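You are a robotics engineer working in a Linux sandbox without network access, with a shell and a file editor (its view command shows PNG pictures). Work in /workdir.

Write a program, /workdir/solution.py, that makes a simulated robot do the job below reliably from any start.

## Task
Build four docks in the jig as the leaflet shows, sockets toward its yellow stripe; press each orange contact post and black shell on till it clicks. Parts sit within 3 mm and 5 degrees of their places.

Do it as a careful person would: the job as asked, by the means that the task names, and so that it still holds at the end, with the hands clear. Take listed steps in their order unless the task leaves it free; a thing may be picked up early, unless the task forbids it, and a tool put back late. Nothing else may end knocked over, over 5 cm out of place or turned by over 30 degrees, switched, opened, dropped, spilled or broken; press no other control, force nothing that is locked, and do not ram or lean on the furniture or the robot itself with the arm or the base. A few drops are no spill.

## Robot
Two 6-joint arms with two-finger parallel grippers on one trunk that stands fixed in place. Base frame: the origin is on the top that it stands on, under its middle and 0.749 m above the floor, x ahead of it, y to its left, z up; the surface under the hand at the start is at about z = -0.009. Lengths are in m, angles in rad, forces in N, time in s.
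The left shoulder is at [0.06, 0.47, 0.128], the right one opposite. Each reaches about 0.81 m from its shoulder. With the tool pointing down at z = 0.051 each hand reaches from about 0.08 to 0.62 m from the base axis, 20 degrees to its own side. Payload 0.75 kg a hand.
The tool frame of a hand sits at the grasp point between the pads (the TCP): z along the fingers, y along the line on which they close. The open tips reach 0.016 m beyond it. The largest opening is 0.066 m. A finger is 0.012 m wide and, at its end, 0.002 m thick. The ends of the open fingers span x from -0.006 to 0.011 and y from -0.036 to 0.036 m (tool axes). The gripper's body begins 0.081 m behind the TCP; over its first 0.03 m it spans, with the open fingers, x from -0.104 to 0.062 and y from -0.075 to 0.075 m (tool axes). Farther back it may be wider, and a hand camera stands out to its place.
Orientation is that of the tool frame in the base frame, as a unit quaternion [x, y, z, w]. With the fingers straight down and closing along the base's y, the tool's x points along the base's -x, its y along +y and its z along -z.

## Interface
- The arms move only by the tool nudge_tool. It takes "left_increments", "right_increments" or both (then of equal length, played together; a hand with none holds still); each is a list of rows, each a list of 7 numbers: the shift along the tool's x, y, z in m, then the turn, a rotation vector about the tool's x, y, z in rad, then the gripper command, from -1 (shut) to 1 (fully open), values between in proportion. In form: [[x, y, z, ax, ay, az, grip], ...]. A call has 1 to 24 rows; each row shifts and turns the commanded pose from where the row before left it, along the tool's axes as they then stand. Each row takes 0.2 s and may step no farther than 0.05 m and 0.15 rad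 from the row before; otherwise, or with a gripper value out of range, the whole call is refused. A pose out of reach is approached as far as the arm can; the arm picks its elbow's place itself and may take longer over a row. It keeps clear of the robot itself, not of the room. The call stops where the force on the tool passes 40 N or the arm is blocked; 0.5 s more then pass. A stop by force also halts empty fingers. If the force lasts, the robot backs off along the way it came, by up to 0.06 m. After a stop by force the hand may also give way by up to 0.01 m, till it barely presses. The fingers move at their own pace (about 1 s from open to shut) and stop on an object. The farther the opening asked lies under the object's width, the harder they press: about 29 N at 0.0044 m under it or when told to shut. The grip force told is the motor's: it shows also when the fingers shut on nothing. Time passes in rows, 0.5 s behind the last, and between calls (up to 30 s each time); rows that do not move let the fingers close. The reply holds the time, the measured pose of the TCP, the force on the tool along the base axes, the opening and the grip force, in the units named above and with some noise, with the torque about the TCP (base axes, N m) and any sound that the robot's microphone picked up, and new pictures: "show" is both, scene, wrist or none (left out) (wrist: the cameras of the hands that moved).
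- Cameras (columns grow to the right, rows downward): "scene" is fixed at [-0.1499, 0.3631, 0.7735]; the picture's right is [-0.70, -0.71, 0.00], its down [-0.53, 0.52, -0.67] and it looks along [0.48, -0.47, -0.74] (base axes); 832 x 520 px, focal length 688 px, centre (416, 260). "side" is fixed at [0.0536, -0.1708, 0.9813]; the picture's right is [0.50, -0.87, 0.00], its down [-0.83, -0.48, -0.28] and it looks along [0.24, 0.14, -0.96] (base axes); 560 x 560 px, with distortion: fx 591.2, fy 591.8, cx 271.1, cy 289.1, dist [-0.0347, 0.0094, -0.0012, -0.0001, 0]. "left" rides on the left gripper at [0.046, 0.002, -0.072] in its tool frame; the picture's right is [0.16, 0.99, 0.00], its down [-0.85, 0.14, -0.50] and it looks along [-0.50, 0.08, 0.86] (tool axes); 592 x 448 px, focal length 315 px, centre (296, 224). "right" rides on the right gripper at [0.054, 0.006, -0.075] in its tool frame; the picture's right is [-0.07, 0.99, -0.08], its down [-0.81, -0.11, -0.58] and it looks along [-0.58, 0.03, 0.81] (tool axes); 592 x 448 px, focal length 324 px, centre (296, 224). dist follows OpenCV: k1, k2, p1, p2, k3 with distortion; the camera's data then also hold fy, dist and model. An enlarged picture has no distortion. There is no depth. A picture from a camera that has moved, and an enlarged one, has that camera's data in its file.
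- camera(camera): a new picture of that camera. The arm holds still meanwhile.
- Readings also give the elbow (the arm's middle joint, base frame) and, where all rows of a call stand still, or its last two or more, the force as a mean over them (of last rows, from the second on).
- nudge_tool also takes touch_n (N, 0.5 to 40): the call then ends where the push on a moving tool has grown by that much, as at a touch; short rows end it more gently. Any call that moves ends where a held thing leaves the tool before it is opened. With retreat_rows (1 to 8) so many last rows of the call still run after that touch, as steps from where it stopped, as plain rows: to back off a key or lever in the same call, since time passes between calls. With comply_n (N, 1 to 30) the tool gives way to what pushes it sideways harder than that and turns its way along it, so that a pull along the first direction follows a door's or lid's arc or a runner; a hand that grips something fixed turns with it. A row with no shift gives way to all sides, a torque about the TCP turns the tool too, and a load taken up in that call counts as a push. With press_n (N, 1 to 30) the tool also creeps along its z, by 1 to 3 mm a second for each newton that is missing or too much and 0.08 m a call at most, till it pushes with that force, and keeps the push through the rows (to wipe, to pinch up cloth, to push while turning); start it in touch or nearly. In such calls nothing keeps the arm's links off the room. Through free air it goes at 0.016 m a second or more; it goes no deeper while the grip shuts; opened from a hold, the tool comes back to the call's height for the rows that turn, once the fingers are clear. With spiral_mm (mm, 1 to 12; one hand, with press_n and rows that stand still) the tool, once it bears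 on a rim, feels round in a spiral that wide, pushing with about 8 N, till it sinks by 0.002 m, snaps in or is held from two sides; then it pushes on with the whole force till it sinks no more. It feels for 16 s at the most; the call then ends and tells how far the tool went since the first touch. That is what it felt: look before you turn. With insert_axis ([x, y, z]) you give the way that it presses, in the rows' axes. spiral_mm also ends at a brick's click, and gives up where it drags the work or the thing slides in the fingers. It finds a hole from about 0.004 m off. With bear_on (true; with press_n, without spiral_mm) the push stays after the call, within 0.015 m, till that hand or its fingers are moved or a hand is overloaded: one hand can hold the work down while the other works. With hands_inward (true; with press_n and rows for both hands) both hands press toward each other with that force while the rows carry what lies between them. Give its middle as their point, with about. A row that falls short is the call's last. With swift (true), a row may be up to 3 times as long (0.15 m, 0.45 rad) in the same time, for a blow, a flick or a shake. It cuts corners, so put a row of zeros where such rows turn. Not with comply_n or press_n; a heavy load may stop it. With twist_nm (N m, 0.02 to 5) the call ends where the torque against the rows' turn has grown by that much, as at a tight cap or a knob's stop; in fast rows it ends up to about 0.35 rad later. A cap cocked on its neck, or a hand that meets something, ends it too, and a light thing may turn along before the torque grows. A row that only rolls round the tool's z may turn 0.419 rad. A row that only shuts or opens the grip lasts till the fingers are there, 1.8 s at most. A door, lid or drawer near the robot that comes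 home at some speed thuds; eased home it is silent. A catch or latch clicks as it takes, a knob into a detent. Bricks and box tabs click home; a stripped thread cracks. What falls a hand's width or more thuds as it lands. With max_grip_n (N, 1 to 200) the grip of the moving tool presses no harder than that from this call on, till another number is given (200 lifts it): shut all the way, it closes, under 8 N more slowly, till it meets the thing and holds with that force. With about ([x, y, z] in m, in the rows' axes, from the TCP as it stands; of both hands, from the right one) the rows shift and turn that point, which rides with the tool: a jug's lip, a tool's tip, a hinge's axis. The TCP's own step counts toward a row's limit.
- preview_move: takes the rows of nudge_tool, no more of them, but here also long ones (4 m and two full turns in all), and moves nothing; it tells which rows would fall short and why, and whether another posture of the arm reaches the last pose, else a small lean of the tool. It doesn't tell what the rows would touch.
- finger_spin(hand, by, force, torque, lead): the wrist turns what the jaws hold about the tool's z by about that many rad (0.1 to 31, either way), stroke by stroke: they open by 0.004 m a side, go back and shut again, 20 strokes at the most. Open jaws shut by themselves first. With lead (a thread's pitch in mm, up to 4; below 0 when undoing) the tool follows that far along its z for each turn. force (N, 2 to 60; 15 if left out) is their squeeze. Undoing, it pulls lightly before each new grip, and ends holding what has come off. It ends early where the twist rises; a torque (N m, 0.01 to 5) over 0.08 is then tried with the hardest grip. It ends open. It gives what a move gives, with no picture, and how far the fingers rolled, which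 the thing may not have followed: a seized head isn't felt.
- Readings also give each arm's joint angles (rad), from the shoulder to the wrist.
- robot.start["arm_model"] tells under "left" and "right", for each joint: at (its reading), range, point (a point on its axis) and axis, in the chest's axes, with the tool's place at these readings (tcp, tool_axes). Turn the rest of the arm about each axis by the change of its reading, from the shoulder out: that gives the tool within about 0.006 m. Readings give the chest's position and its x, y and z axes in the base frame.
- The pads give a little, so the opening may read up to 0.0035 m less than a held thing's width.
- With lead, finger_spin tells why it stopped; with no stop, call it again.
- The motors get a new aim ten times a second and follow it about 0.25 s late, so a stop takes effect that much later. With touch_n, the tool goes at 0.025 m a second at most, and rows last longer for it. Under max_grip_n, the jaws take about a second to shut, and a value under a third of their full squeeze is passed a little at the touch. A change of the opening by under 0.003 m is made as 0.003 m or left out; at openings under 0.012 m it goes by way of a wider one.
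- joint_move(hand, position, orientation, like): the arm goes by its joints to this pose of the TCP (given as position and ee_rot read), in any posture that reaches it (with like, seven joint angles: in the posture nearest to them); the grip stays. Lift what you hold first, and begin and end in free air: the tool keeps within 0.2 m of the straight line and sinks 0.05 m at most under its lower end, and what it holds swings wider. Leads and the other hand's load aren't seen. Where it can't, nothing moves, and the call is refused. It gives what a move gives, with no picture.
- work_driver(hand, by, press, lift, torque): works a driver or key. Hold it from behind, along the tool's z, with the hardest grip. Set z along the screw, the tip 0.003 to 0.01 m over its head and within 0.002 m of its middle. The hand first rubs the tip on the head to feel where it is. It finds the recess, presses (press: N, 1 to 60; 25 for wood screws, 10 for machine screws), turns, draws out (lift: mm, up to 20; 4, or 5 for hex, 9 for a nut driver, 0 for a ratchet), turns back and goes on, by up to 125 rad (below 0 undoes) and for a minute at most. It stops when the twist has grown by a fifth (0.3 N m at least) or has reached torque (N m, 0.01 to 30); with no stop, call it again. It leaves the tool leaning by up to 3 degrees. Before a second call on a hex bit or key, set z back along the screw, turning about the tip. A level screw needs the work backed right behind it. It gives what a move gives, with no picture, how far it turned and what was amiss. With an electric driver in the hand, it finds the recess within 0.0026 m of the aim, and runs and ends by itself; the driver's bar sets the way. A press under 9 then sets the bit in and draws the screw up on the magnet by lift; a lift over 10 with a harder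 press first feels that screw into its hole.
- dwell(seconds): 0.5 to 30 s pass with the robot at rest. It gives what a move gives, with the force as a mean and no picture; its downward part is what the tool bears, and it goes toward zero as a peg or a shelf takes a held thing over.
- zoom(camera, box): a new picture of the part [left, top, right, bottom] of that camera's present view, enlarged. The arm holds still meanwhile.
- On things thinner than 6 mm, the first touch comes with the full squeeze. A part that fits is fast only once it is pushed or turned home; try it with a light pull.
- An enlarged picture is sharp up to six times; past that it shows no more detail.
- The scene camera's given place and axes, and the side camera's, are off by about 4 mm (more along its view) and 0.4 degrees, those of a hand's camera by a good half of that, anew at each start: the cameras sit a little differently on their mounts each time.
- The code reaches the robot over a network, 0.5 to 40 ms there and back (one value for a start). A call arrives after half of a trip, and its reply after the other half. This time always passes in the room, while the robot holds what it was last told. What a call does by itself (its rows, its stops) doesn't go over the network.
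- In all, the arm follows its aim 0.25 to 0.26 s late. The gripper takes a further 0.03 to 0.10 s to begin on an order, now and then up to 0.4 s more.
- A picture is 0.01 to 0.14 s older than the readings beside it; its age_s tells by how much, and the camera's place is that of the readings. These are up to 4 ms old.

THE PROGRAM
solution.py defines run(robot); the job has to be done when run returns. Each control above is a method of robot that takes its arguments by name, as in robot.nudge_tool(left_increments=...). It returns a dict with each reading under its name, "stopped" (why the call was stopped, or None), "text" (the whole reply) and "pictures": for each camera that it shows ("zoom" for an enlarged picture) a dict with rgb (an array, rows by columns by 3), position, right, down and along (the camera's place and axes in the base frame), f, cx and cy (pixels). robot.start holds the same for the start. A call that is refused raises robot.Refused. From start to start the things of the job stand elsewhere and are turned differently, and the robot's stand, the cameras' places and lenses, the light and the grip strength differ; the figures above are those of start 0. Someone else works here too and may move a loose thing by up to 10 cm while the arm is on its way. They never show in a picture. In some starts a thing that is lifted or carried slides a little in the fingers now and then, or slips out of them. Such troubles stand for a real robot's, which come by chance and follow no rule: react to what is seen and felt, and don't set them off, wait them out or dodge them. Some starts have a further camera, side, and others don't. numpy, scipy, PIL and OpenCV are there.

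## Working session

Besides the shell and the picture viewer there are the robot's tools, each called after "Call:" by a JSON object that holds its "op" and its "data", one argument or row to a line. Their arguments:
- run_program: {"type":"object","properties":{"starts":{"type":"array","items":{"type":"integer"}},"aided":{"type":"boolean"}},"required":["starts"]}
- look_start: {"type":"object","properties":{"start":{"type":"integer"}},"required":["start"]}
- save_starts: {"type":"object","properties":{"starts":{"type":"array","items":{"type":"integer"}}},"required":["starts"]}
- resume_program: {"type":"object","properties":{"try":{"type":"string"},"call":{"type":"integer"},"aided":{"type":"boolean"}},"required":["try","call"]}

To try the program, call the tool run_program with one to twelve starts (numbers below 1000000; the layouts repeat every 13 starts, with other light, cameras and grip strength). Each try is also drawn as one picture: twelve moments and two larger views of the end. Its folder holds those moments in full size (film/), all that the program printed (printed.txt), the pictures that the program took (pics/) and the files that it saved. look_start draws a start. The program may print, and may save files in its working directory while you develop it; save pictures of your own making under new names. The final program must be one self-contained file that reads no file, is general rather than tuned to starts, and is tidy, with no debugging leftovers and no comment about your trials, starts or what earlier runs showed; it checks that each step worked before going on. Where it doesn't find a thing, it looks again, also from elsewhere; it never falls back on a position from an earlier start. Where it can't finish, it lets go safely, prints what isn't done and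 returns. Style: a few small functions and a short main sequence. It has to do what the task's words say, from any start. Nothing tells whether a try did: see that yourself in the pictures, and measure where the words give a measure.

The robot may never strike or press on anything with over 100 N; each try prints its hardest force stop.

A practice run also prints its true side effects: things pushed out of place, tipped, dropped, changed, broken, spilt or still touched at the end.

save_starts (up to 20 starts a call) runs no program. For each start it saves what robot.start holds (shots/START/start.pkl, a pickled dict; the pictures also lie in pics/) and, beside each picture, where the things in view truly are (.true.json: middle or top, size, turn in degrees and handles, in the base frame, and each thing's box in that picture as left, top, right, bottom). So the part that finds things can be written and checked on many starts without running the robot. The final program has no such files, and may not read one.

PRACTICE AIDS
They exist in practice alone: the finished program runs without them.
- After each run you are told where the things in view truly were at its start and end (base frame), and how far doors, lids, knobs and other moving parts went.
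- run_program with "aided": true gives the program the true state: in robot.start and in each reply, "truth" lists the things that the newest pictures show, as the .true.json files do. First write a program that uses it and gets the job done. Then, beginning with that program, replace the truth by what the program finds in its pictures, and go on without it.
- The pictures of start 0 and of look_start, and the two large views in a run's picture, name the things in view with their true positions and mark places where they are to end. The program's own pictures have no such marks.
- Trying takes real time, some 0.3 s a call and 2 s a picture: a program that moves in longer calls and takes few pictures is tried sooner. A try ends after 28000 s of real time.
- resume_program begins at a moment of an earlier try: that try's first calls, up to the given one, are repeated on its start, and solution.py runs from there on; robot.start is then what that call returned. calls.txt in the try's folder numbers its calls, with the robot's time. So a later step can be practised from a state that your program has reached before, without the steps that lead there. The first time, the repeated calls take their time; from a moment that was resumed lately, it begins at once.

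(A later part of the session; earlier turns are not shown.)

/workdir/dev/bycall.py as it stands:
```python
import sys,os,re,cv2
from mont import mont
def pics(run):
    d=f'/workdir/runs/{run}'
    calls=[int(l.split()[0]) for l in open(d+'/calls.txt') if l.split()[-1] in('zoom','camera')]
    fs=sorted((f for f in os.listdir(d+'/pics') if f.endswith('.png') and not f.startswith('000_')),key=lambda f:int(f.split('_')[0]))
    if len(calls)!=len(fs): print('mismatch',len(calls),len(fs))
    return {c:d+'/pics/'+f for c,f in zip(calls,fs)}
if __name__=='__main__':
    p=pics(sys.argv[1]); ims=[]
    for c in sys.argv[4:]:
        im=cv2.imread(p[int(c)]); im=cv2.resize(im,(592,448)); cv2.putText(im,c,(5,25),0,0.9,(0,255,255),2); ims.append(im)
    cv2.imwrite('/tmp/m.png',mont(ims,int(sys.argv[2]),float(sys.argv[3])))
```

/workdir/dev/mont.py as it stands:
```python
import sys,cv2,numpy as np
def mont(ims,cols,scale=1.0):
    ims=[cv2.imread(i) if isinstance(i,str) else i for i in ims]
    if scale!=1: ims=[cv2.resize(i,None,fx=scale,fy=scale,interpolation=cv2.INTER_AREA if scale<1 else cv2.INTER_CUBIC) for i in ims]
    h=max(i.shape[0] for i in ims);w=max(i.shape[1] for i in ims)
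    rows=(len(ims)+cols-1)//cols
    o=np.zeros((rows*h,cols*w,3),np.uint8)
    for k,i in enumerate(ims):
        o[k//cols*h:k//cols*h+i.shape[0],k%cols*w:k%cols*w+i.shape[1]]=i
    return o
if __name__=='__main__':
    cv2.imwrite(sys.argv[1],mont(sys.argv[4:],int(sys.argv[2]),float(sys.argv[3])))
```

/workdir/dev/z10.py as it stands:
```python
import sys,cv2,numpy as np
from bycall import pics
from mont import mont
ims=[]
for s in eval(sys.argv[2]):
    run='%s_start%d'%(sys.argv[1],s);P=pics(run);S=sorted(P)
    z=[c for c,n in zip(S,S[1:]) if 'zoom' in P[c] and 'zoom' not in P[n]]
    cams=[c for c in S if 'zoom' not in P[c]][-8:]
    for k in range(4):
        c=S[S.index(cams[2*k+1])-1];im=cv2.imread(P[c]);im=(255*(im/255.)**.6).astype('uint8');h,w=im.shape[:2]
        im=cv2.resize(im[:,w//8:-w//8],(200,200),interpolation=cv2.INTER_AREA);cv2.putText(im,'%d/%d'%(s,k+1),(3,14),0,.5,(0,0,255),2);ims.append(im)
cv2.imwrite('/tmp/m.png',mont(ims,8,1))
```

Call:
{"op": "run_program", "data": {
  "starts": [600,601,602,603,604,605,606,607,608,609]
}}

```text
start 600: the program ran to its end; ended at 2424 s after 1125 calls; force stops 0; side effects: none; picture: runs/054_start600/film.png
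truly, at the start (base frame, m): base plate middle [0.288, 0.128, 0.012], turned -174.0 degrees; circuit board middle [0.423, 0.042, 0.014], turned -84.0 degrees; ring weight middle [0.342, 0.093, 0.009], turned 4.0 degrees; base plate middle [0.266, 0.221, 0.012], turned 64.0 degrees; circuit board middle [0.43, -0.025, 0.014], turned -84.0 degrees; ring weight middle [0.351, 0.058, 0.006], turned 129.0 degrees; base plate middle [0.369, 0.146, 0.012], turned -59.0 degrees; circuit board middle [0.438, -0.092, 0.014], turned -84.0 degrees; ring weight middle [0.361, -0.002, 0.01], turned -84.0 degrees; base plate middle [0.395, 0.221, 0.012], turned -16.0 degrees; circuit board middle [0.445, -0.159, 0.014], turned -84.0 degrees; ring weight middle [0.366, -0.045, 0.01], turned -84.0 degrees; contact post middle [0.353, -0.083, 0.007], turned -174.0 degrees; dock shell middle [0.334, -0.285, 0.023], turned -101.0 degrees; contact post middle [0.364, -0.137, 0.018], turned 91.0 degrees; dock shell middle [0.3, -0.358, 0.023], turned -57.0 degrees
truly, at the end (base frame, m): base plate middle [0.295, -0.179, 0.025], turned -84.0 degrees; circuit board middle [0.272, 0.027, 0.026], turned -83.0 degrees; ring weight middle [0.29, -0.04, 0.026], turned 31.0 degrees; base plate middle [0.28, -0.041, 0.025], turned -83.0 degrees; circuit board middle [0.281, -0.041, 0.026], turned -84.0 degrees; ring weight middle [0.281, 0.028, 0.026], turned -168.0 degrees; base plate middle [0.271, 0.028, 0.025], turned -84.0 degrees; circuit board middle [0.288, -0.11, 0.026], turned -84.0 degrees; ring weight middle [0.297, -0.108, 0.026], turned -62.0 degrees; base plate middle [0.287, -0.11, 0.025], turned -84.0 degrees; circuit board middle [0.296, -0.179, 0.026], turned -84.0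 degrees; ring weight middle [0.306, -0.177, 0.026], turned -83.0 degrees; contact post middle [0.272, -0.042, 0.04], turned 96.0 degrees; dock shell middle [0.295, -0.179, 0.039], turned -83.0 degrees; contact post middle [0.263, 0.026, 0.04], turned 97.0 degrees; dock shell middle [0.28, -0.041, 0.039], turned -83.0 degrees
Dock 1 is done.
Dock 2 is done.
Dock 3 is done.
Dock 4 is done.

start 601: the program ran to its end; ended at 2839 s after 1233 calls; force stops 0; side effects: none; picture: runs/054_start601/film.png
truly, at the start (base frame, m): base plate middle [0.3, 0.172, 0.009], turned -120.0 degrees; circuit board middle [0.414, 0.047, 0.012], turned -101.0 degrees; ring weight middle [0.342, 0.102, 0.004], turned -10.0 degrees; base plate middle [0.348, 0.355, 0.004], turned 6.0 degrees; circuit board middle [0.401, -0.021, 0.012], turned -101.0 degrees; ring weight middle [0.348, 0.065, 0.008], turned -101.0 degrees; base plate middle [0.38, 0.178, 0.009], turned -137.0 degrees; circuit board middle [0.389, -0.089, 0.012], turned -101.0 degrees; ring weight middle [0.34, 0.022, 0.008], turned -101.0 degrees; base plate middle [0.443, 0.231, 0.009], turned 75.0 degrees; circuit board middle [0.376, -0.157, 0.012], turned -101.0 degrees; ring weight middle [0.347, -0.008, 0.004], turned 37.0 degrees; contact post middle [0.307, -0.057, 0.016], turned -113.0 degrees; dock shell middle [0.218, -0.231, 0.021], turned 3.0 degrees; contact post middle [0.325, -0.17, 0.004], turned -128.0 degrees; dock shell middle [0.197, -0.32, 0.021], turned -61.0 degrees
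truly, at the end (base frame, m): base plate middle [0.262, 0.079, 0.023], turned -100.0 degrees; circuit board middle [0.262, 0.079, 0.024], turned -101.0 degrees; ring weight middle [0.273, 0.077, 0.024], turned -32.0 degrees; base plate middle [0.236, -0.061, 0.023], turned -101.0 degrees; circuit board middle [0.249, 0.009, 0.024], turned -101.0 degrees; ring weight middle [0.259, 0.007, 0.024], turned -80.0 degrees; base plate middle [0.223, -0.13, 0.023], turned -101.0 degrees; circuit board middle [0.237, -0.061, 0.024], turned -100.0 degrees; ring weight middle [0.247, -0.063, 0.024], turned -80.0 degrees; base plate middle [0.249, 0.009, 0.023], turned -101.0 degrees; circuit board middle [0.225, -0.13, 0.024], turned -101.0 degrees; ring weight middle [0.234, -0.132, 0.024], turned 129.0 degrees; contact post middle [0.253, 0.081, 0.038], turned -100.0 degrees; dock shell middle [0.262, 0.079, 0.037], turned -100.0 degrees; contact post middle [0.215, -0.128, 0.038], turned -101.0 degrees; dock shell middle [0.223, -0.13, 0.037], turned -101.0 degrees
Dock 1 is done.
Dock 2 is done.
Dock 3 is done.
Dock 4 is done.

start 602: the program ran to its end; ended at 2289 s after 1066 calls; force stops 0; side effects: none; picture: runs/054_start602/film.png
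truly, at the start (base frame, m): base plate middle [0.266, 0.182, 0.009], turned 6.0 degrees; circuit board middle [0.376, 0.04, 0.012], turned -105.0 degrees; ring weight middle [0.323, 0.104, 0.007], turned -105.0 degrees; base plate middle [0.285, 0.253, 0.009], turned -117.0 degrees; circuit board middle [0.359, -0.026, 0.012], turned -105.0 degrees; ring weight middle [0.328, 0.07, 0.004], turned -77.0 degrees; base plate middle [0.364, 0.136, 0.009], turned -107.0 degrees; circuit board middle [0.342, -0.092, 0.012], turned -105.0 degrees; ring weight middle [0.301, 0.02, 0.007], turned -105.0 degrees; base plate middle [0.374, 0.226, 0.009], turned -130.0 degrees; circuit board middle [0.325, -0.159, 0.012], turned -105.0 degrees; ring weight middle [0.291, -0.022, 0.007], turned -105.0 degrees; contact post middle [0.284, -0.054, 0.016], turned -88.0 degrees; dock shell middle [0.153, -0.242, 0.02], turned 58.0 degrees; contact post middle [0.272, -0.095, 0.016], turned 67.0 degrees; dock shell middle [0.113, -0.31, 0.02], turned 158.0 degrees
truly, at the end (base frame, m): base plate middle [0.21, 0.013, 0.023], turned -105.0 degrees; circuit board middle [0.229, 0.081, 0.023], turned -104.0 degrees; ring weight middle [0.221, 0.01, 0.024], turned -105.0 degrees; base plate middle [0.228, 0.081, 0.023], turned -104.0 degrees; circuit board middle [0.194, -0.055, 0.023], turned -104.0 degrees; ring weight middle [0.238, 0.079, 0.024], turned -128.0 degrees; base plate middle [0.176, -0.123, 0.023], turned -105.0 degrees; circuit board middle [0.211, 0.013, 0.023], turned -105.0 degrees; ring weight middle [0.203, -0.058, 0.024], turned -108.0 degrees; base plate middle [0.193, -0.055, 0.023], turned -104.0 degrees; circuit board middle [0.177, -0.123, 0.023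], turned -104.0 degrees; ring weight middle [0.187, -0.125, 0.024], turned -106.0 degrees; contact post middle [0.22, 0.083, 0.038], turned -104.0 degrees; dock shell middle [0.228, 0.081, 0.037], turned -104.0 degrees; contact post middle [0.185, -0.053, 0.038], turned 76.0 degrees; dock shell middle [0.21, 0.013, 0.037], turned -106.0 degrees
Dock 1 is done.
Dock 2 is done.
Dock 3 is done.
Dock 4 is done.

start 603: the program ran to its end; ended at 2518 s after 1121 calls; force stops 0; side effects: none; picture: runs/054_start603/film.png
truly, at the start (base frame, m): base plate middle [0.269, 0.197, 0.012], turned -88.0 degrees; circuit board middle [0.416, 0.105, 0.015], turned -83.0 degrees; ring weight middle [0.355, 0.141, 0.006], turned 121.0 degrees; base plate middle [0.253, 0.277, 0.012], turned -112.0 degrees; circuit board middle [0.426, 0.034, 0.015], turned -83.0 degrees; ring weight middle [0.332, 0.12, 0.006], turned 108.0 degrees; base plate middle [0.38, 0.203, 0.012], turned -134.0 degrees; circuit board middle [0.435, -0.037, 0.015], turned -83.0 degrees; ring weight middle [0.352, 0.057, 0.01], turned -83.0 degrees; base plate middle [0.331, 0.3, 0.012], turned -57.0 degrees; circuit board middle [0.444, -0.108, 0.015], turned -83.0 degrees; ring weight middle [0.357, 0.011, 0.01], turned -83.0 degrees; contact post middle [0.383, -0.021, 0.007], turned 8.0 degrees; dock shell middle [0.304, -0.254, 0.024], turned 85.0 degrees; contact post middle [0.405, -0.155, 0.007], turned -154.0 degrees; dock shell middle [0.37, -0.319, 0.024], turned -119.0 degrees
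truly, at the end (base frame, m): base plate middle [0.256, 0.087, 0.026], turned -83.0 degrees; circuit board middle [0.256, 0.086, 0.027], turned -82.0 degrees; ring weight middle [0.277, 0.016, 0.027], turned 154.0 degrees; base plate middle [0.285, -0.132, 0.026], turned -83.0 degrees; circuit board middle [0.267, 0.015, 0.027], turned -82.0 degrees; ring weight middle [0.287, -0.059, 0.027], turned -161.0 degrees; base plate middle [0.275, -0.06, 0.026], turned -83.0 degrees; circuit board middle [0.277, -0.06, 0.027], turned -83.0 degrees; ring weight middle [0.266, 0.088, 0.027], turned -82.0 degrees; base plate middle [0.266, 0.015, 0.026], turned -83.0 degrees; circuit board middle [0.286, -0.133, 0.027], turned -83.0 degrees; ring weight middle [0.296, -0.131, 0.027], turned -52.0 degrees; contact post middle [0.258, 0.014, 0.042], turned 98.0 degrees; dock shell middle [0.256, 0.087, 0.041], turned -82.0 degrees; contact post middle [0.267, -0.061, 0.042], turned 97.0 degrees; dock shell middle [0.266, 0.015, 0.041], turned -83.0 degrees
Setback: a plate is not where it was.
Dock 1 is done.
Dock 2 is done.
Dock 3 is done.
Dock 4 is done.

start 604: the program ran to its end; ended at 3037 s after 1335 calls; force stops 0; side effects: none; picture: runs/054_start604/film.png
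truly, at the start (base frame, m): base plate middle [0.188, 0.191, 0.013], turned -148.0 degrees; circuit board middle [0.316, 0.045, 0.015], turned -97.0 degrees; ring weight middle [0.268, 0.092, 0.007], turned -16.0 degrees; base plate middle [0.209, 0.252, 0.013], turned -109.0 degrees; circuit board middle [0.308, -0.021, 0.015], turned -97.0 degrees; ring weight middle [0.239, 0.039, 0.007], turned -140.0 degrees; base plate middle [0.268, 0.154, 0.013], turned -6.0 degrees; circuit board middle [0.301, -0.087, 0.015], turned -97.0 degrees; ring weight middle [0.246, -0.19, 0.007], turned -175.0 degrees; base plate middle [0.335, 0.225, 0.013], turned 40.0 degrees; circuit board middle [0.293, -0.153, 0.015], turned -97.0 degrees; ring weight middle [0.231, -0.013, 0.007], turned 176.0 degrees; contact post middle [0.258, -0.067, 0.008], turned 141.0 degrees; dock shell middle [0.133, -0.259, 0.023], turned -93.0 degrees; contact post middle [0.197, -0.204, 0.008], turned 132.0 degrees; dock shell middle [0.178, -0.336, 0.023], turned -15.0 degrees
truly, at the end (base frame, m): base plate middle [0.168, 0.065, 0.026], turned -97.0 degrees; circuit board middle [0.169, 0.065, 0.026], turned -97.0 degrees; ring weight middle [0.178, 0.064, 0.027], turned 17.0 degrees; base plate middle [0.151, -0.071, 0.026], turned -97.0 degrees; circuit board middle [0.152, -0.071, 0.026], turned -96.0 degrees; ring weight middle [0.17, -0.003, 0.027], turned 125.0 degrees; base plate middle [0.143, -0.139, 0.026], turned -97.0 degrees; circuit board middle [0.143, -0.139, 0.026], turned -97.0 degrees; ring weight middle [0.153, -0.141, 0.027], turned -178.0 degrees; base plate middle [0.16, -0.003, 0.026], turned -97.0 degrees; circuit board middle [0.161, -0.002, 0.026],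 turned -97.0 degrees; ring weight middle [0.162, -0.072, 0.027], turned -165.0 degrees; contact post middle [0.16, 0.066, 0.041], turned 83.0 degrees; dock shell middle [0.143, -0.139, 0.039], turned -97.0 degrees; contact post middle [0.143, -0.07, 0.041], turned 85.0 degrees; dock shell middle [0.168, 0.065, 0.039], turned -97.0 degrees
Dock 1 is done.
Dock 2 is done.
Dock 3 is done.
Dock 4 is done.

start 605: the program ran to its end; ended at 3008 s after 1300 calls; force stops 0; side effects: none; picture: runs/054_start605/film.png
truly, at the start (base frame, m): base plate middle [0.263, 0.23, 0.007], turned 118.0 degrees; circuit board middle [0.393, 0.143, 0.009], turned -86.0 degrees; ring weight middle [0.344, 0.19, 0.001], turned 167.0 degrees; base plate middle [0.239, 0.457, 0.001], turned -144.0 degrees; circuit board middle [0.399, 0.073, 0.009], turned -86.0 degrees; ring weight middle [0.324, 0.143, 0.005], turned -86.0 degrees; base plate middle [0.341, 0.252, 0.007], turned 180.0 degrees; circuit board middle [0.404, 0.003, 0.009], turned -86.0 degrees; ring weight middle [0.327, 0.099, 0.005], turned -86.0 degrees; base plate middle [0.389, 0.323, 0.007], turned -84.0 degrees; circuit board middle [0.409, -0.067, 0.009], turned -86.0 degrees; ring weight middle [0.343, -0.024, 0.005], turned 111.0 degrees; contact post middle [0.307, 0.177, 0.002], turned 62.0 degrees; dock shell middle [0.284, -0.181, 0.018], turned -53.0 degrees; contact post middle [0.354, -0.065, 0.002], turned -150.0 degrees; dock shell middle [0.288, -0.265, 0.018], turned 178.0 degrees
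truly, at the end (base frame, m): base plate middle [0.241, 0.062, 0.021], turned -86.0 degrees; circuit board middle [0.236, 0.135, 0.021], turned -86.0 degrees; ring weight middle [0.246, 0.135, 0.022], turned 161.0 degrees; base plate middle [0.253, -0.082, 0.021], turned -86.0 degrees; circuit board middle [0.248, -0.01, 0.021], turned -85.0 degrees; ring weight middle [0.264, -0.081, 0.022], turned -93.0 degrees; base plate middle [0.235, 0.134, 0.021], turned -86.0 degrees; circuit board middle [0.242, 0.061, 0.021], turned -86.0 degrees; ring weight middle [0.252, 0.062, 0.022], turned -60.0 degrees; base plate middle [0.246, -0.01, 0.021], turned -86.0 degrees; ring weight middle [0.258, -0.01, 0.022], turned 46.0 degrees; contact post middle [0.238, -0.011, 0.036], turned 95.0 degrees; dock shell middle [0.241, 0.062, 0.035], turned -86.0 degrees; contact post middle [0.244, -0.083, 0.036], turned 94.0 degrees; dock shell middle [0.235, 0.134, 0.035], turned -86.0 degrees; contact post middle [0.232, 0.06, 0.036], turned -86.0 degrees
Dock 1 is done.
Dock 2 is done.
Dock 3 is done.
Dock 4 is done.

start 606: the program ran to its end; ended at 2579 s after 1167 calls; force stops 0; side effects: none; picture: runs/054_start606/film.png
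truly, at the start (base frame, m): base plate middle [0.295, 0.168, 0.015], turned 142.0 degrees; circuit board middle [0.426, 0.04, 0.017], turned -97.0 degrees; ring weight middle [0.364, 0.098, 0.013], turned -97.0 degrees; base plate middle [0.333, 0.24, 0.015], turned 175.0 degrees; circuit board middle [0.418, -0.03, 0.017], turned -97.0 degrees; ring weight middle [0.369, 0.04, 0.009], turned 151.0 degrees; base plate middle [0.383, 0.15, 0.015], turned -70.0 degrees; circuit board middle [0.41, -0.099, 0.017], turned -97.0 degrees; ring weight middle [0.344, 0.024, 0.009], turned -62.0 degrees; base plate middle [0.432, 0.23, 0.015], turned -48.0 degrees; circuit board middle [0.402, -0.168, 0.017], turned -97.0 degrees; ring weight middle [0.349, -0.035, 0.013], turned -97.0 degrees; contact post middle [0.359, -0.074, 0.01], turned -141.0 degrees; dock shell middle [0.245, -0.263, 0.026], turned 151.0 degrees; contact post middle [0.327, -0.132, 0.021], turned 71.0 degrees; dock shell middle [0.223, -0.354, 0.026], turned 78.0 degrees
truly, at the end (base frame, m): base plate middle [0.246, -0.153, 0.028], turned -97.0 degrees; circuit board middle [0.271, 0.06, 0.029], turned -96.0 degrees; ring weight middle [0.282, 0.059, 0.029], turned -95.0 degrees; base plate middle [0.254, -0.082, 0.028], turned -97.0 degrees; circuit board middle [0.265, -0.011, 0.029], turned -98.0 degrees; ring weight middle [0.274, -0.012, 0.029], turned -180.0 degrees; base plate middle [0.271, 0.06, 0.028], turned -97.0 degrees; circuit board middle [0.255, -0.082, 0.029], turned -97.0 degrees; ring weight middle [0.265, -0.083, 0.029], turned 15.0 degrees; base plate middle [0.263, -0.01, 0.028], turned -97.0 degrees; circuit board middle [0.247, -0.153, 0.029], turned -97.0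 degrees; ring weight middle [0.257, -0.155, 0.029], turned -98.0 degrees; contact post middle [0.255, -0.01, 0.044], turned 83.0 degrees; dock shell middle [0.271, 0.06, 0.043], turned -97.0 degrees; contact post middle [0.262, 0.061, 0.044], turned 85.0 degrees; dock shell middle [0.246, -0.153, 0.043], turned -97.0 degrees
Dock 1 is done.
Dock 2 is done.
Dock 3 is done.
Dock 4 is done.

start 607: the program ran to its end; ended at 2585 s after 1215 calls; force stops 0; side effects: none; picture: runs/054_start607/film.png
truly, at the start (base frame, m): base plate middle [0.219, 0.169, 0.007], turned 31.0 degrees; circuit board middle [0.351, 0.068, 0.009], turned -90.0 degrees; ring weight middle [0.294, 0.103, 0.001], turned 60.0 degrees; base plate middle [0.22, 0.258, 0.007], turned -97.0 degrees; circuit board middle [0.344, 0.004, 0.009], turned -56.0 degrees; ring weight middle [0.283, 0.074, 0.005], turned -90.0 degrees; base plate middle [0.311, 0.161, 0.007], turned 119.0 degrees; circuit board middle [0.35, -0.069, 0.009], turned -90.0 degrees; ring weight middle [0.283, 0.031, 0.005], turned -90.0 degrees; base plate middle [0.319, 0.265, 0.007], turned -83.0 degrees; circuit board middle [0.362, -0.142, 0.009], turned 59.0 degrees; ring weight middle [0.286, -0.028, 0.001], turned 46.0 degrees; contact post middle [0.295, -0.117, 0.002], turned -82.0 degrees; dock shell middle [0.214, -0.247, 0.018], turned 86.0 degrees; contact post middle [0.298, -0.091, 0.002], turned 158.0 degrees; dock shell middle [0.212, -0.324, 0.018], turned -8.0 degrees
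truly, at the end (base frame, m): base plate middle [0.196, 0.002, 0.02], turned -91.0 degrees; circuit board middle [0.197, 0.001, 0.021], turned -91.0 degrees; ring weight middle [0.207, 0.001, 0.021], turned 112.0 degrees; base plate middle [0.197, 0.072, 0.02], turned -90.0 degrees; circuit board middle [0.198, 0.072, 0.021], turned -89.0 degrees; ring weight middle [0.206, -0.069, 0.021], turned -111.0 degrees; base plate middle [0.196, -0.069, 0.02], turned -90.0 degrees; circuit board middle [0.197, -0.069, 0.021], turned -90.0 degrees; ring weight middle [0.208, 0.072, 0.021], turned -85.0 degrees; base plate middle [0.195, -0.139, 0.02], turned -91.0 degrees; circuit board middle [0.196, -0.139, 0.021], turned -90.0 degrees; ring weight middle [0.206, -0.139, 0.021], turned -69.0 degrees; contact post middle [0.188, 0.001, 0.036], turned 89.0 degrees; dock shell middle [0.197, 0.072, 0.034], turned -90.0 degrees; contact post middle [0.187, -0.069, 0.036], turned -91.0 degrees; dock shell middle [0.196, -0.069, 0.034], turned -90.0 degrees
Setback: the right arm stopped: stopped in row 6 (right hand): the held thing left the tool; the commanded pose is now the measured one.
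Dock 1 is done.
Dock 2 is done.
Dock 3 is done.
Dock 4 is done.

start 608: the program ran to its end; ended at 3055 s after 1381 calls; force stops 0; side effects: none; picture: runs/054_start608/film.png
truly, at the start (base frame, m): base plate middle [0.226, 0.179, 0.01], turned -29.0 degrees; circuit board middle [0.374, 0.11, 0.012], turned 119.0 degrees; ring weight middle [0.335, 0.148, 0.005], turned 173.0 degrees; base plate middle [0.253, 0.27, 0.01], turned -72.0 degrees; circuit board middle [0.393, 0.042, 0.012], turned -72.0 degrees; ring weight middle [0.305, 0.116, 0.005], turned -95.0 degrees; base plate middle [0.306, 0.207, 0.01], turned 127.0 degrees; circuit board middle [0.403, -0.025, 0.012], turned -81.0 degrees; ring weight middle [0.323, 0.061, 0.008], turned -81.0 degrees; base plate middle [0.36, 0.313, 0.012], turned 120.0 degrees; circuit board middle [0.413, -0.091, 0.012], turned -81.0 degrees; ring weight middle [0.34, 0.034, 0.005], turned 109.0 degrees; contact post middle [0.342, -0.207, 0.005], turned -128.0 degrees; dock shell middle [0.275, -0.209, 0.021], turned -31.0 degrees; contact post middle [0.327, -0.002, 0.005], turned -137.0 degrees; dock shell middle [0.29, -0.299, 0.021], turned 103.0 degrees
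truly, at the end (base frame, m): base plate middle [0.232, 0.086, 0.023], turned -81.0 degrees; circuit board middle [0.233, 0.086, 0.024], turned -81.0 degrees; ring weight middle [0.252, 0.018, 0.024], turned 157.0 degrees; base plate middle [0.264, -0.119, 0.023], turned -81.0 degrees; circuit board middle [0.243, 0.018, 0.024], turned -81.0 degrees; ring weight middle [0.242, 0.087, 0.024], turned -56.0 degrees; base plate middle [0.253, -0.051, 0.023], turned -81.0 degrees; circuit board middle [0.253, -0.051, 0.024], turned -81.0 degrees; ring weight middle [0.263, -0.049, 0.024], turned -82.0 degrees; base plate middle [0.243, 0.017, 0.023], turned -81.0 degrees; circuit board middle [0.264, -0.119, 0.024], turned -81.0 degrees; ring weight middle [0.273, -0.117, 0.024], turned -162.0 degrees; contact post middle [0.255, -0.121, 0.038], turned -82.0 degrees; dock shell middle [0.243, 0.017, 0.037], turned -82.0 degrees; contact post middle [0.234, 0.017, 0.038], turned -81.0 degrees; dock shell middle [0.232, 0.086, 0.037], turned -81.0 degrees
Setback: the left arm stopped: stopped in row 12 (left hand): the held thing left the tool; the commanded pose is now the measured one.
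Dock 1 is done.
Dock 2 is done.
Dock 3 is done.
Dock 4 is done.

start 609: the program ran to its end; ended at 2545 s after 1130 calls; force stops 0; side effects: none; picture: runs/054_start609/film.png
truly, at the start (base frame, m): base plate middle [0.276, 0.203, 0.011], turned -118.0 degrees; circuit board middle [0.405, 0.093, 0.013], turned -93.0 degrees; ring weight middle [0.348, 0.132, 0.005], turned 168.0 degrees; base plate middle [0.272, 0.28, 0.011], turned -96.0 degrees; circuit board middle [0.401, 0.025, 0.013], turned -93.0 degrees; ring weight middle [0.338, 0.103, 0.009], turned -93.0 degrees; base plate middle [0.365, 0.2, 0.011], turned 143.0 degrees; circuit board middle [0.397, -0.053, 0.013], turned 114.0 degrees; ring weight middle [0.335, 0.059, 0.009], turned -93.0 degrees; base plate middle [0.412, 0.274, 0.011], turned 170.0 degrees; circuit board middle [0.393, -0.113, 0.013], turned -93.0 degrees; ring weight middle [0.332, 0.015, 0.009], turned -93.0 degrees; contact post middle [0.161, -0.191, 0.0], turned -20.0 degrees; dock shell middle [0.248, -0.226, 0.022], turned 48.0 degrees; contact post middle [0.309, -0.079, 0.018], turned -100.0 degrees; dock shell middle [0.22, -0.3, 0.022], turned 111.0 degrees
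truly, at the end (base frame, m): base plate middle [0.251, 0.105, 0.025], turned -93.0 degrees; circuit board middle [0.251, 0.105, 0.025], turned -95.0 degrees; ring weight middle [0.261, 0.105, 0.026], turned -106.0 degrees; base plate middle [0.238, -0.106, 0.025], turned -93.0 degrees; circuit board middle [0.247, 0.035, 0.025], turned -93.0 degrees; ring weight middle [0.256, 0.034, 0.026], turned -95.0 degrees; base plate middle [0.246, 0.034, 0.025], turned -93.0 degrees; circuit board middle [0.244, -0.036, 0.025], turned -94.0 degrees; ring weight middle [0.253, -0.037, 0.026], turned -95.0 degrees; base plate middle [0.243, -0.036, 0.025], turned -93.0 degrees; circuit board middle [0.238, -0.106, 0.025], turned -93.0 degrees; ring weight middle [0.247, -0.107, 0.026], turned -58.0 degrees; contact post middle [0.235, -0.036, 0.04], turned -94.0 degrees; dock shell middle [0.251, 0.105, 0.039], turned -93.0 degrees; contact post middle [0.242, 0.106, 0.04], turned -94.0 degrees; dock shell middle [0.238, -0.106, 0.039], turned -93.0 degrees
Setback: a plate is not where it was.
Dock 1 is done.
Dock 2 is done.
Dock 3 is done.
Dock 4 is done.
```

```bash
cd /workdir/dev; python z10.py 054 "range(600,610)"; cd ..; md5sum solution.py solution_054.py; grep -n "open(\|pickle\|truth\|imwrite\|start [0-9]" solution.py; grep -n "print(" solution.py; python - <<'E'
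import cv2,sys
sys.path.insert(0,'dev')
from mont import mont
cv2.imwrite('/tmp/a.png',mont([cv2.imread(f'runs/054_start{s}/film.png')[600:1000,:640] for s in range(600,610)],3,0.85))
E
```

```text
591245dc8dc4c8f71e8aafdd11b5fdde  solution.py
591245dc8dc4c8f71e8aafdd11b5fdde  solution_054.py
961:            print(f"Setback: {trouble}.")
1639:        print(f"Dock {nest + 1} {', '.join(faults) or 'is done'}.")
1650:            print(f"Setback: {trouble}.")
1663:        print("No dock is built.")
```

View /tmp/m.png

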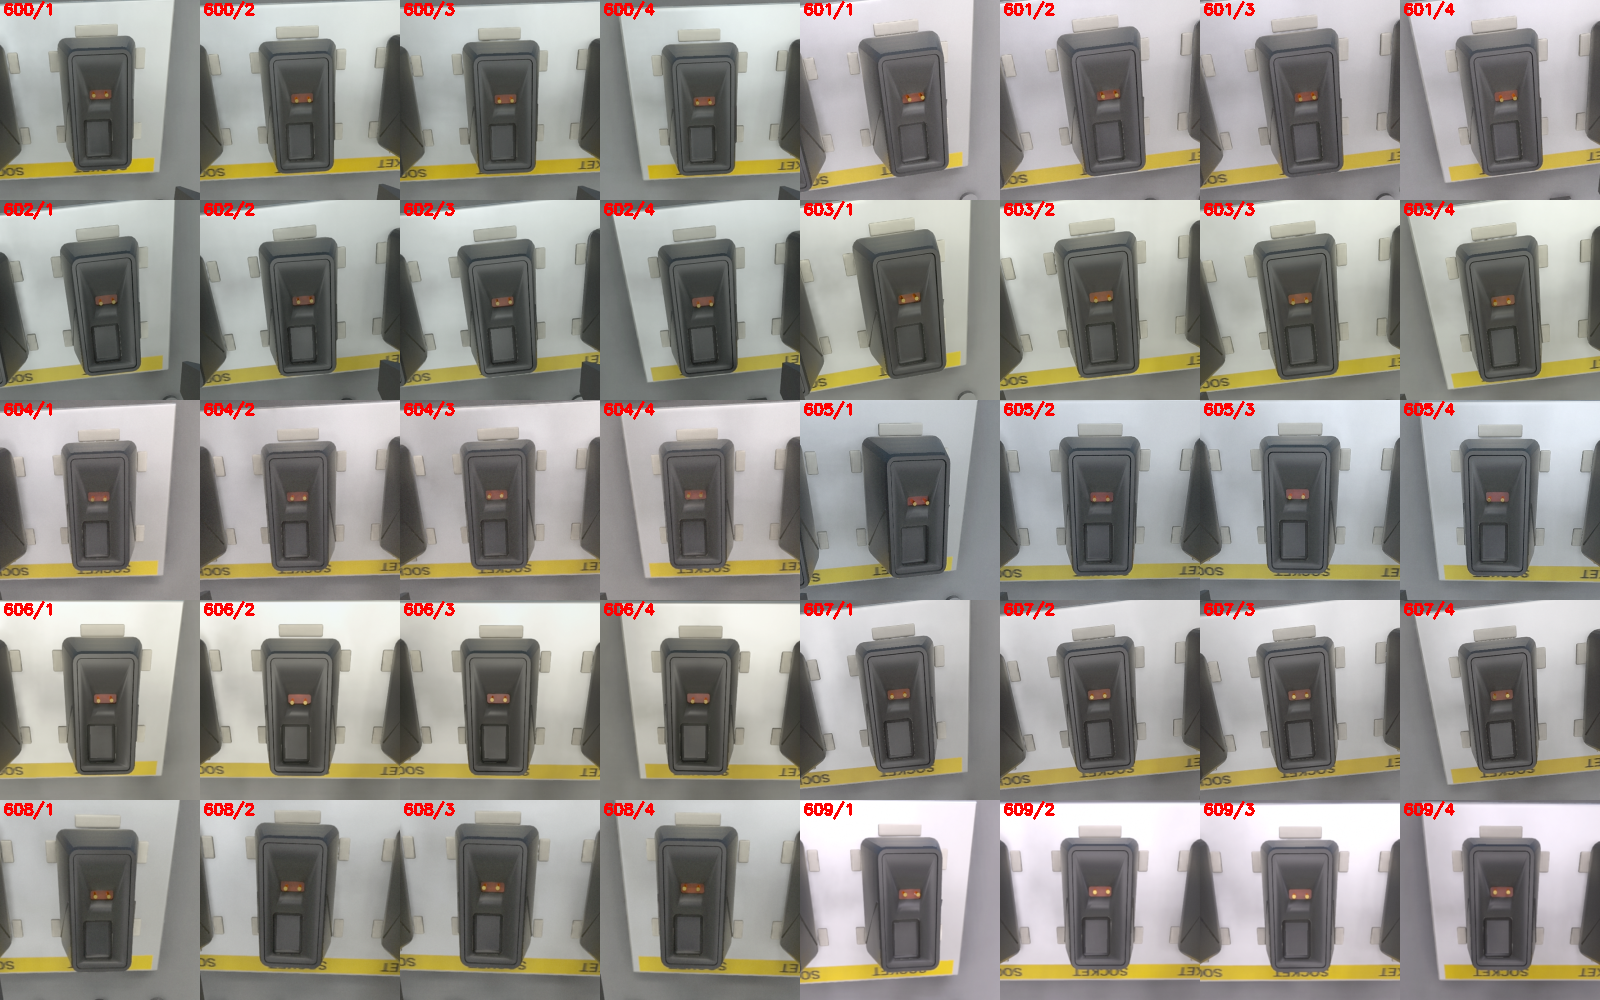

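View /tmp/a.png

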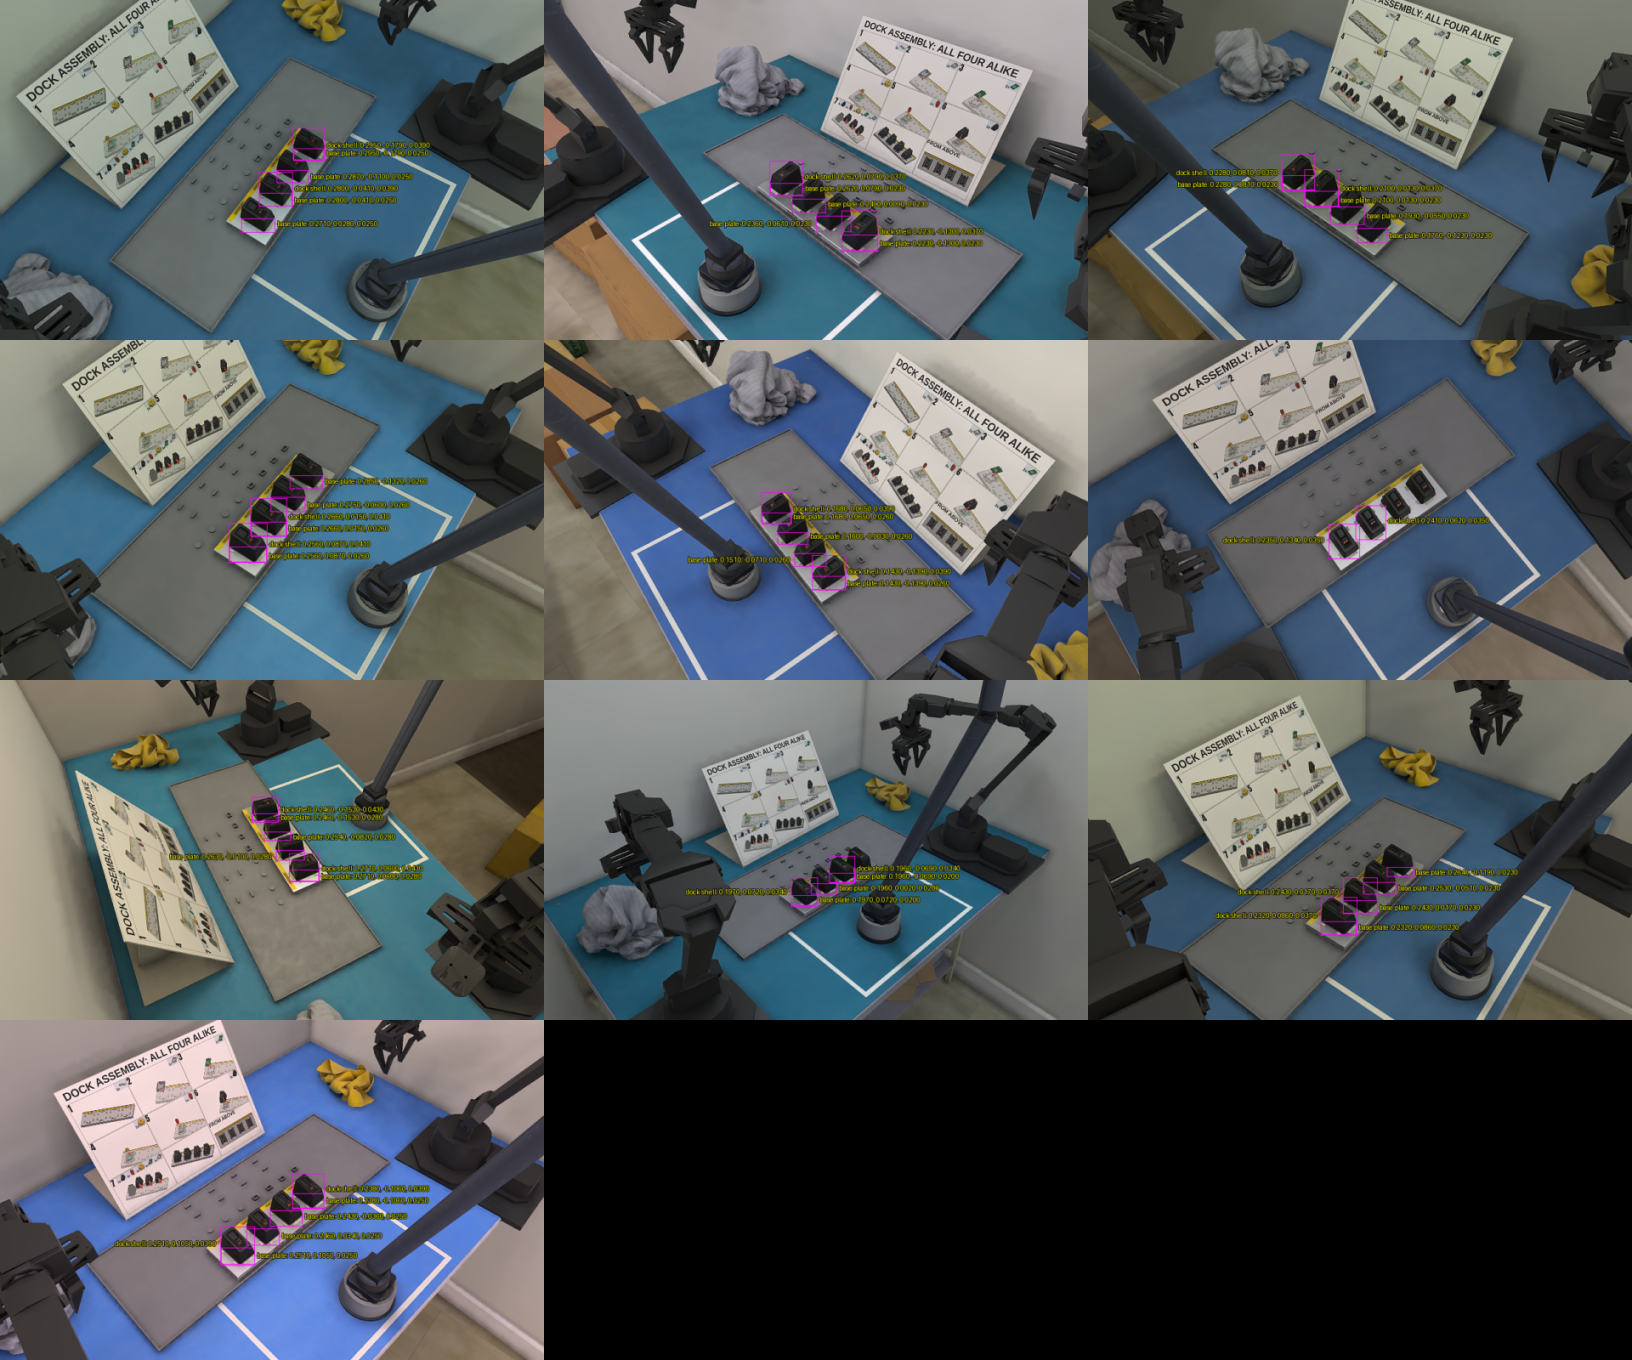

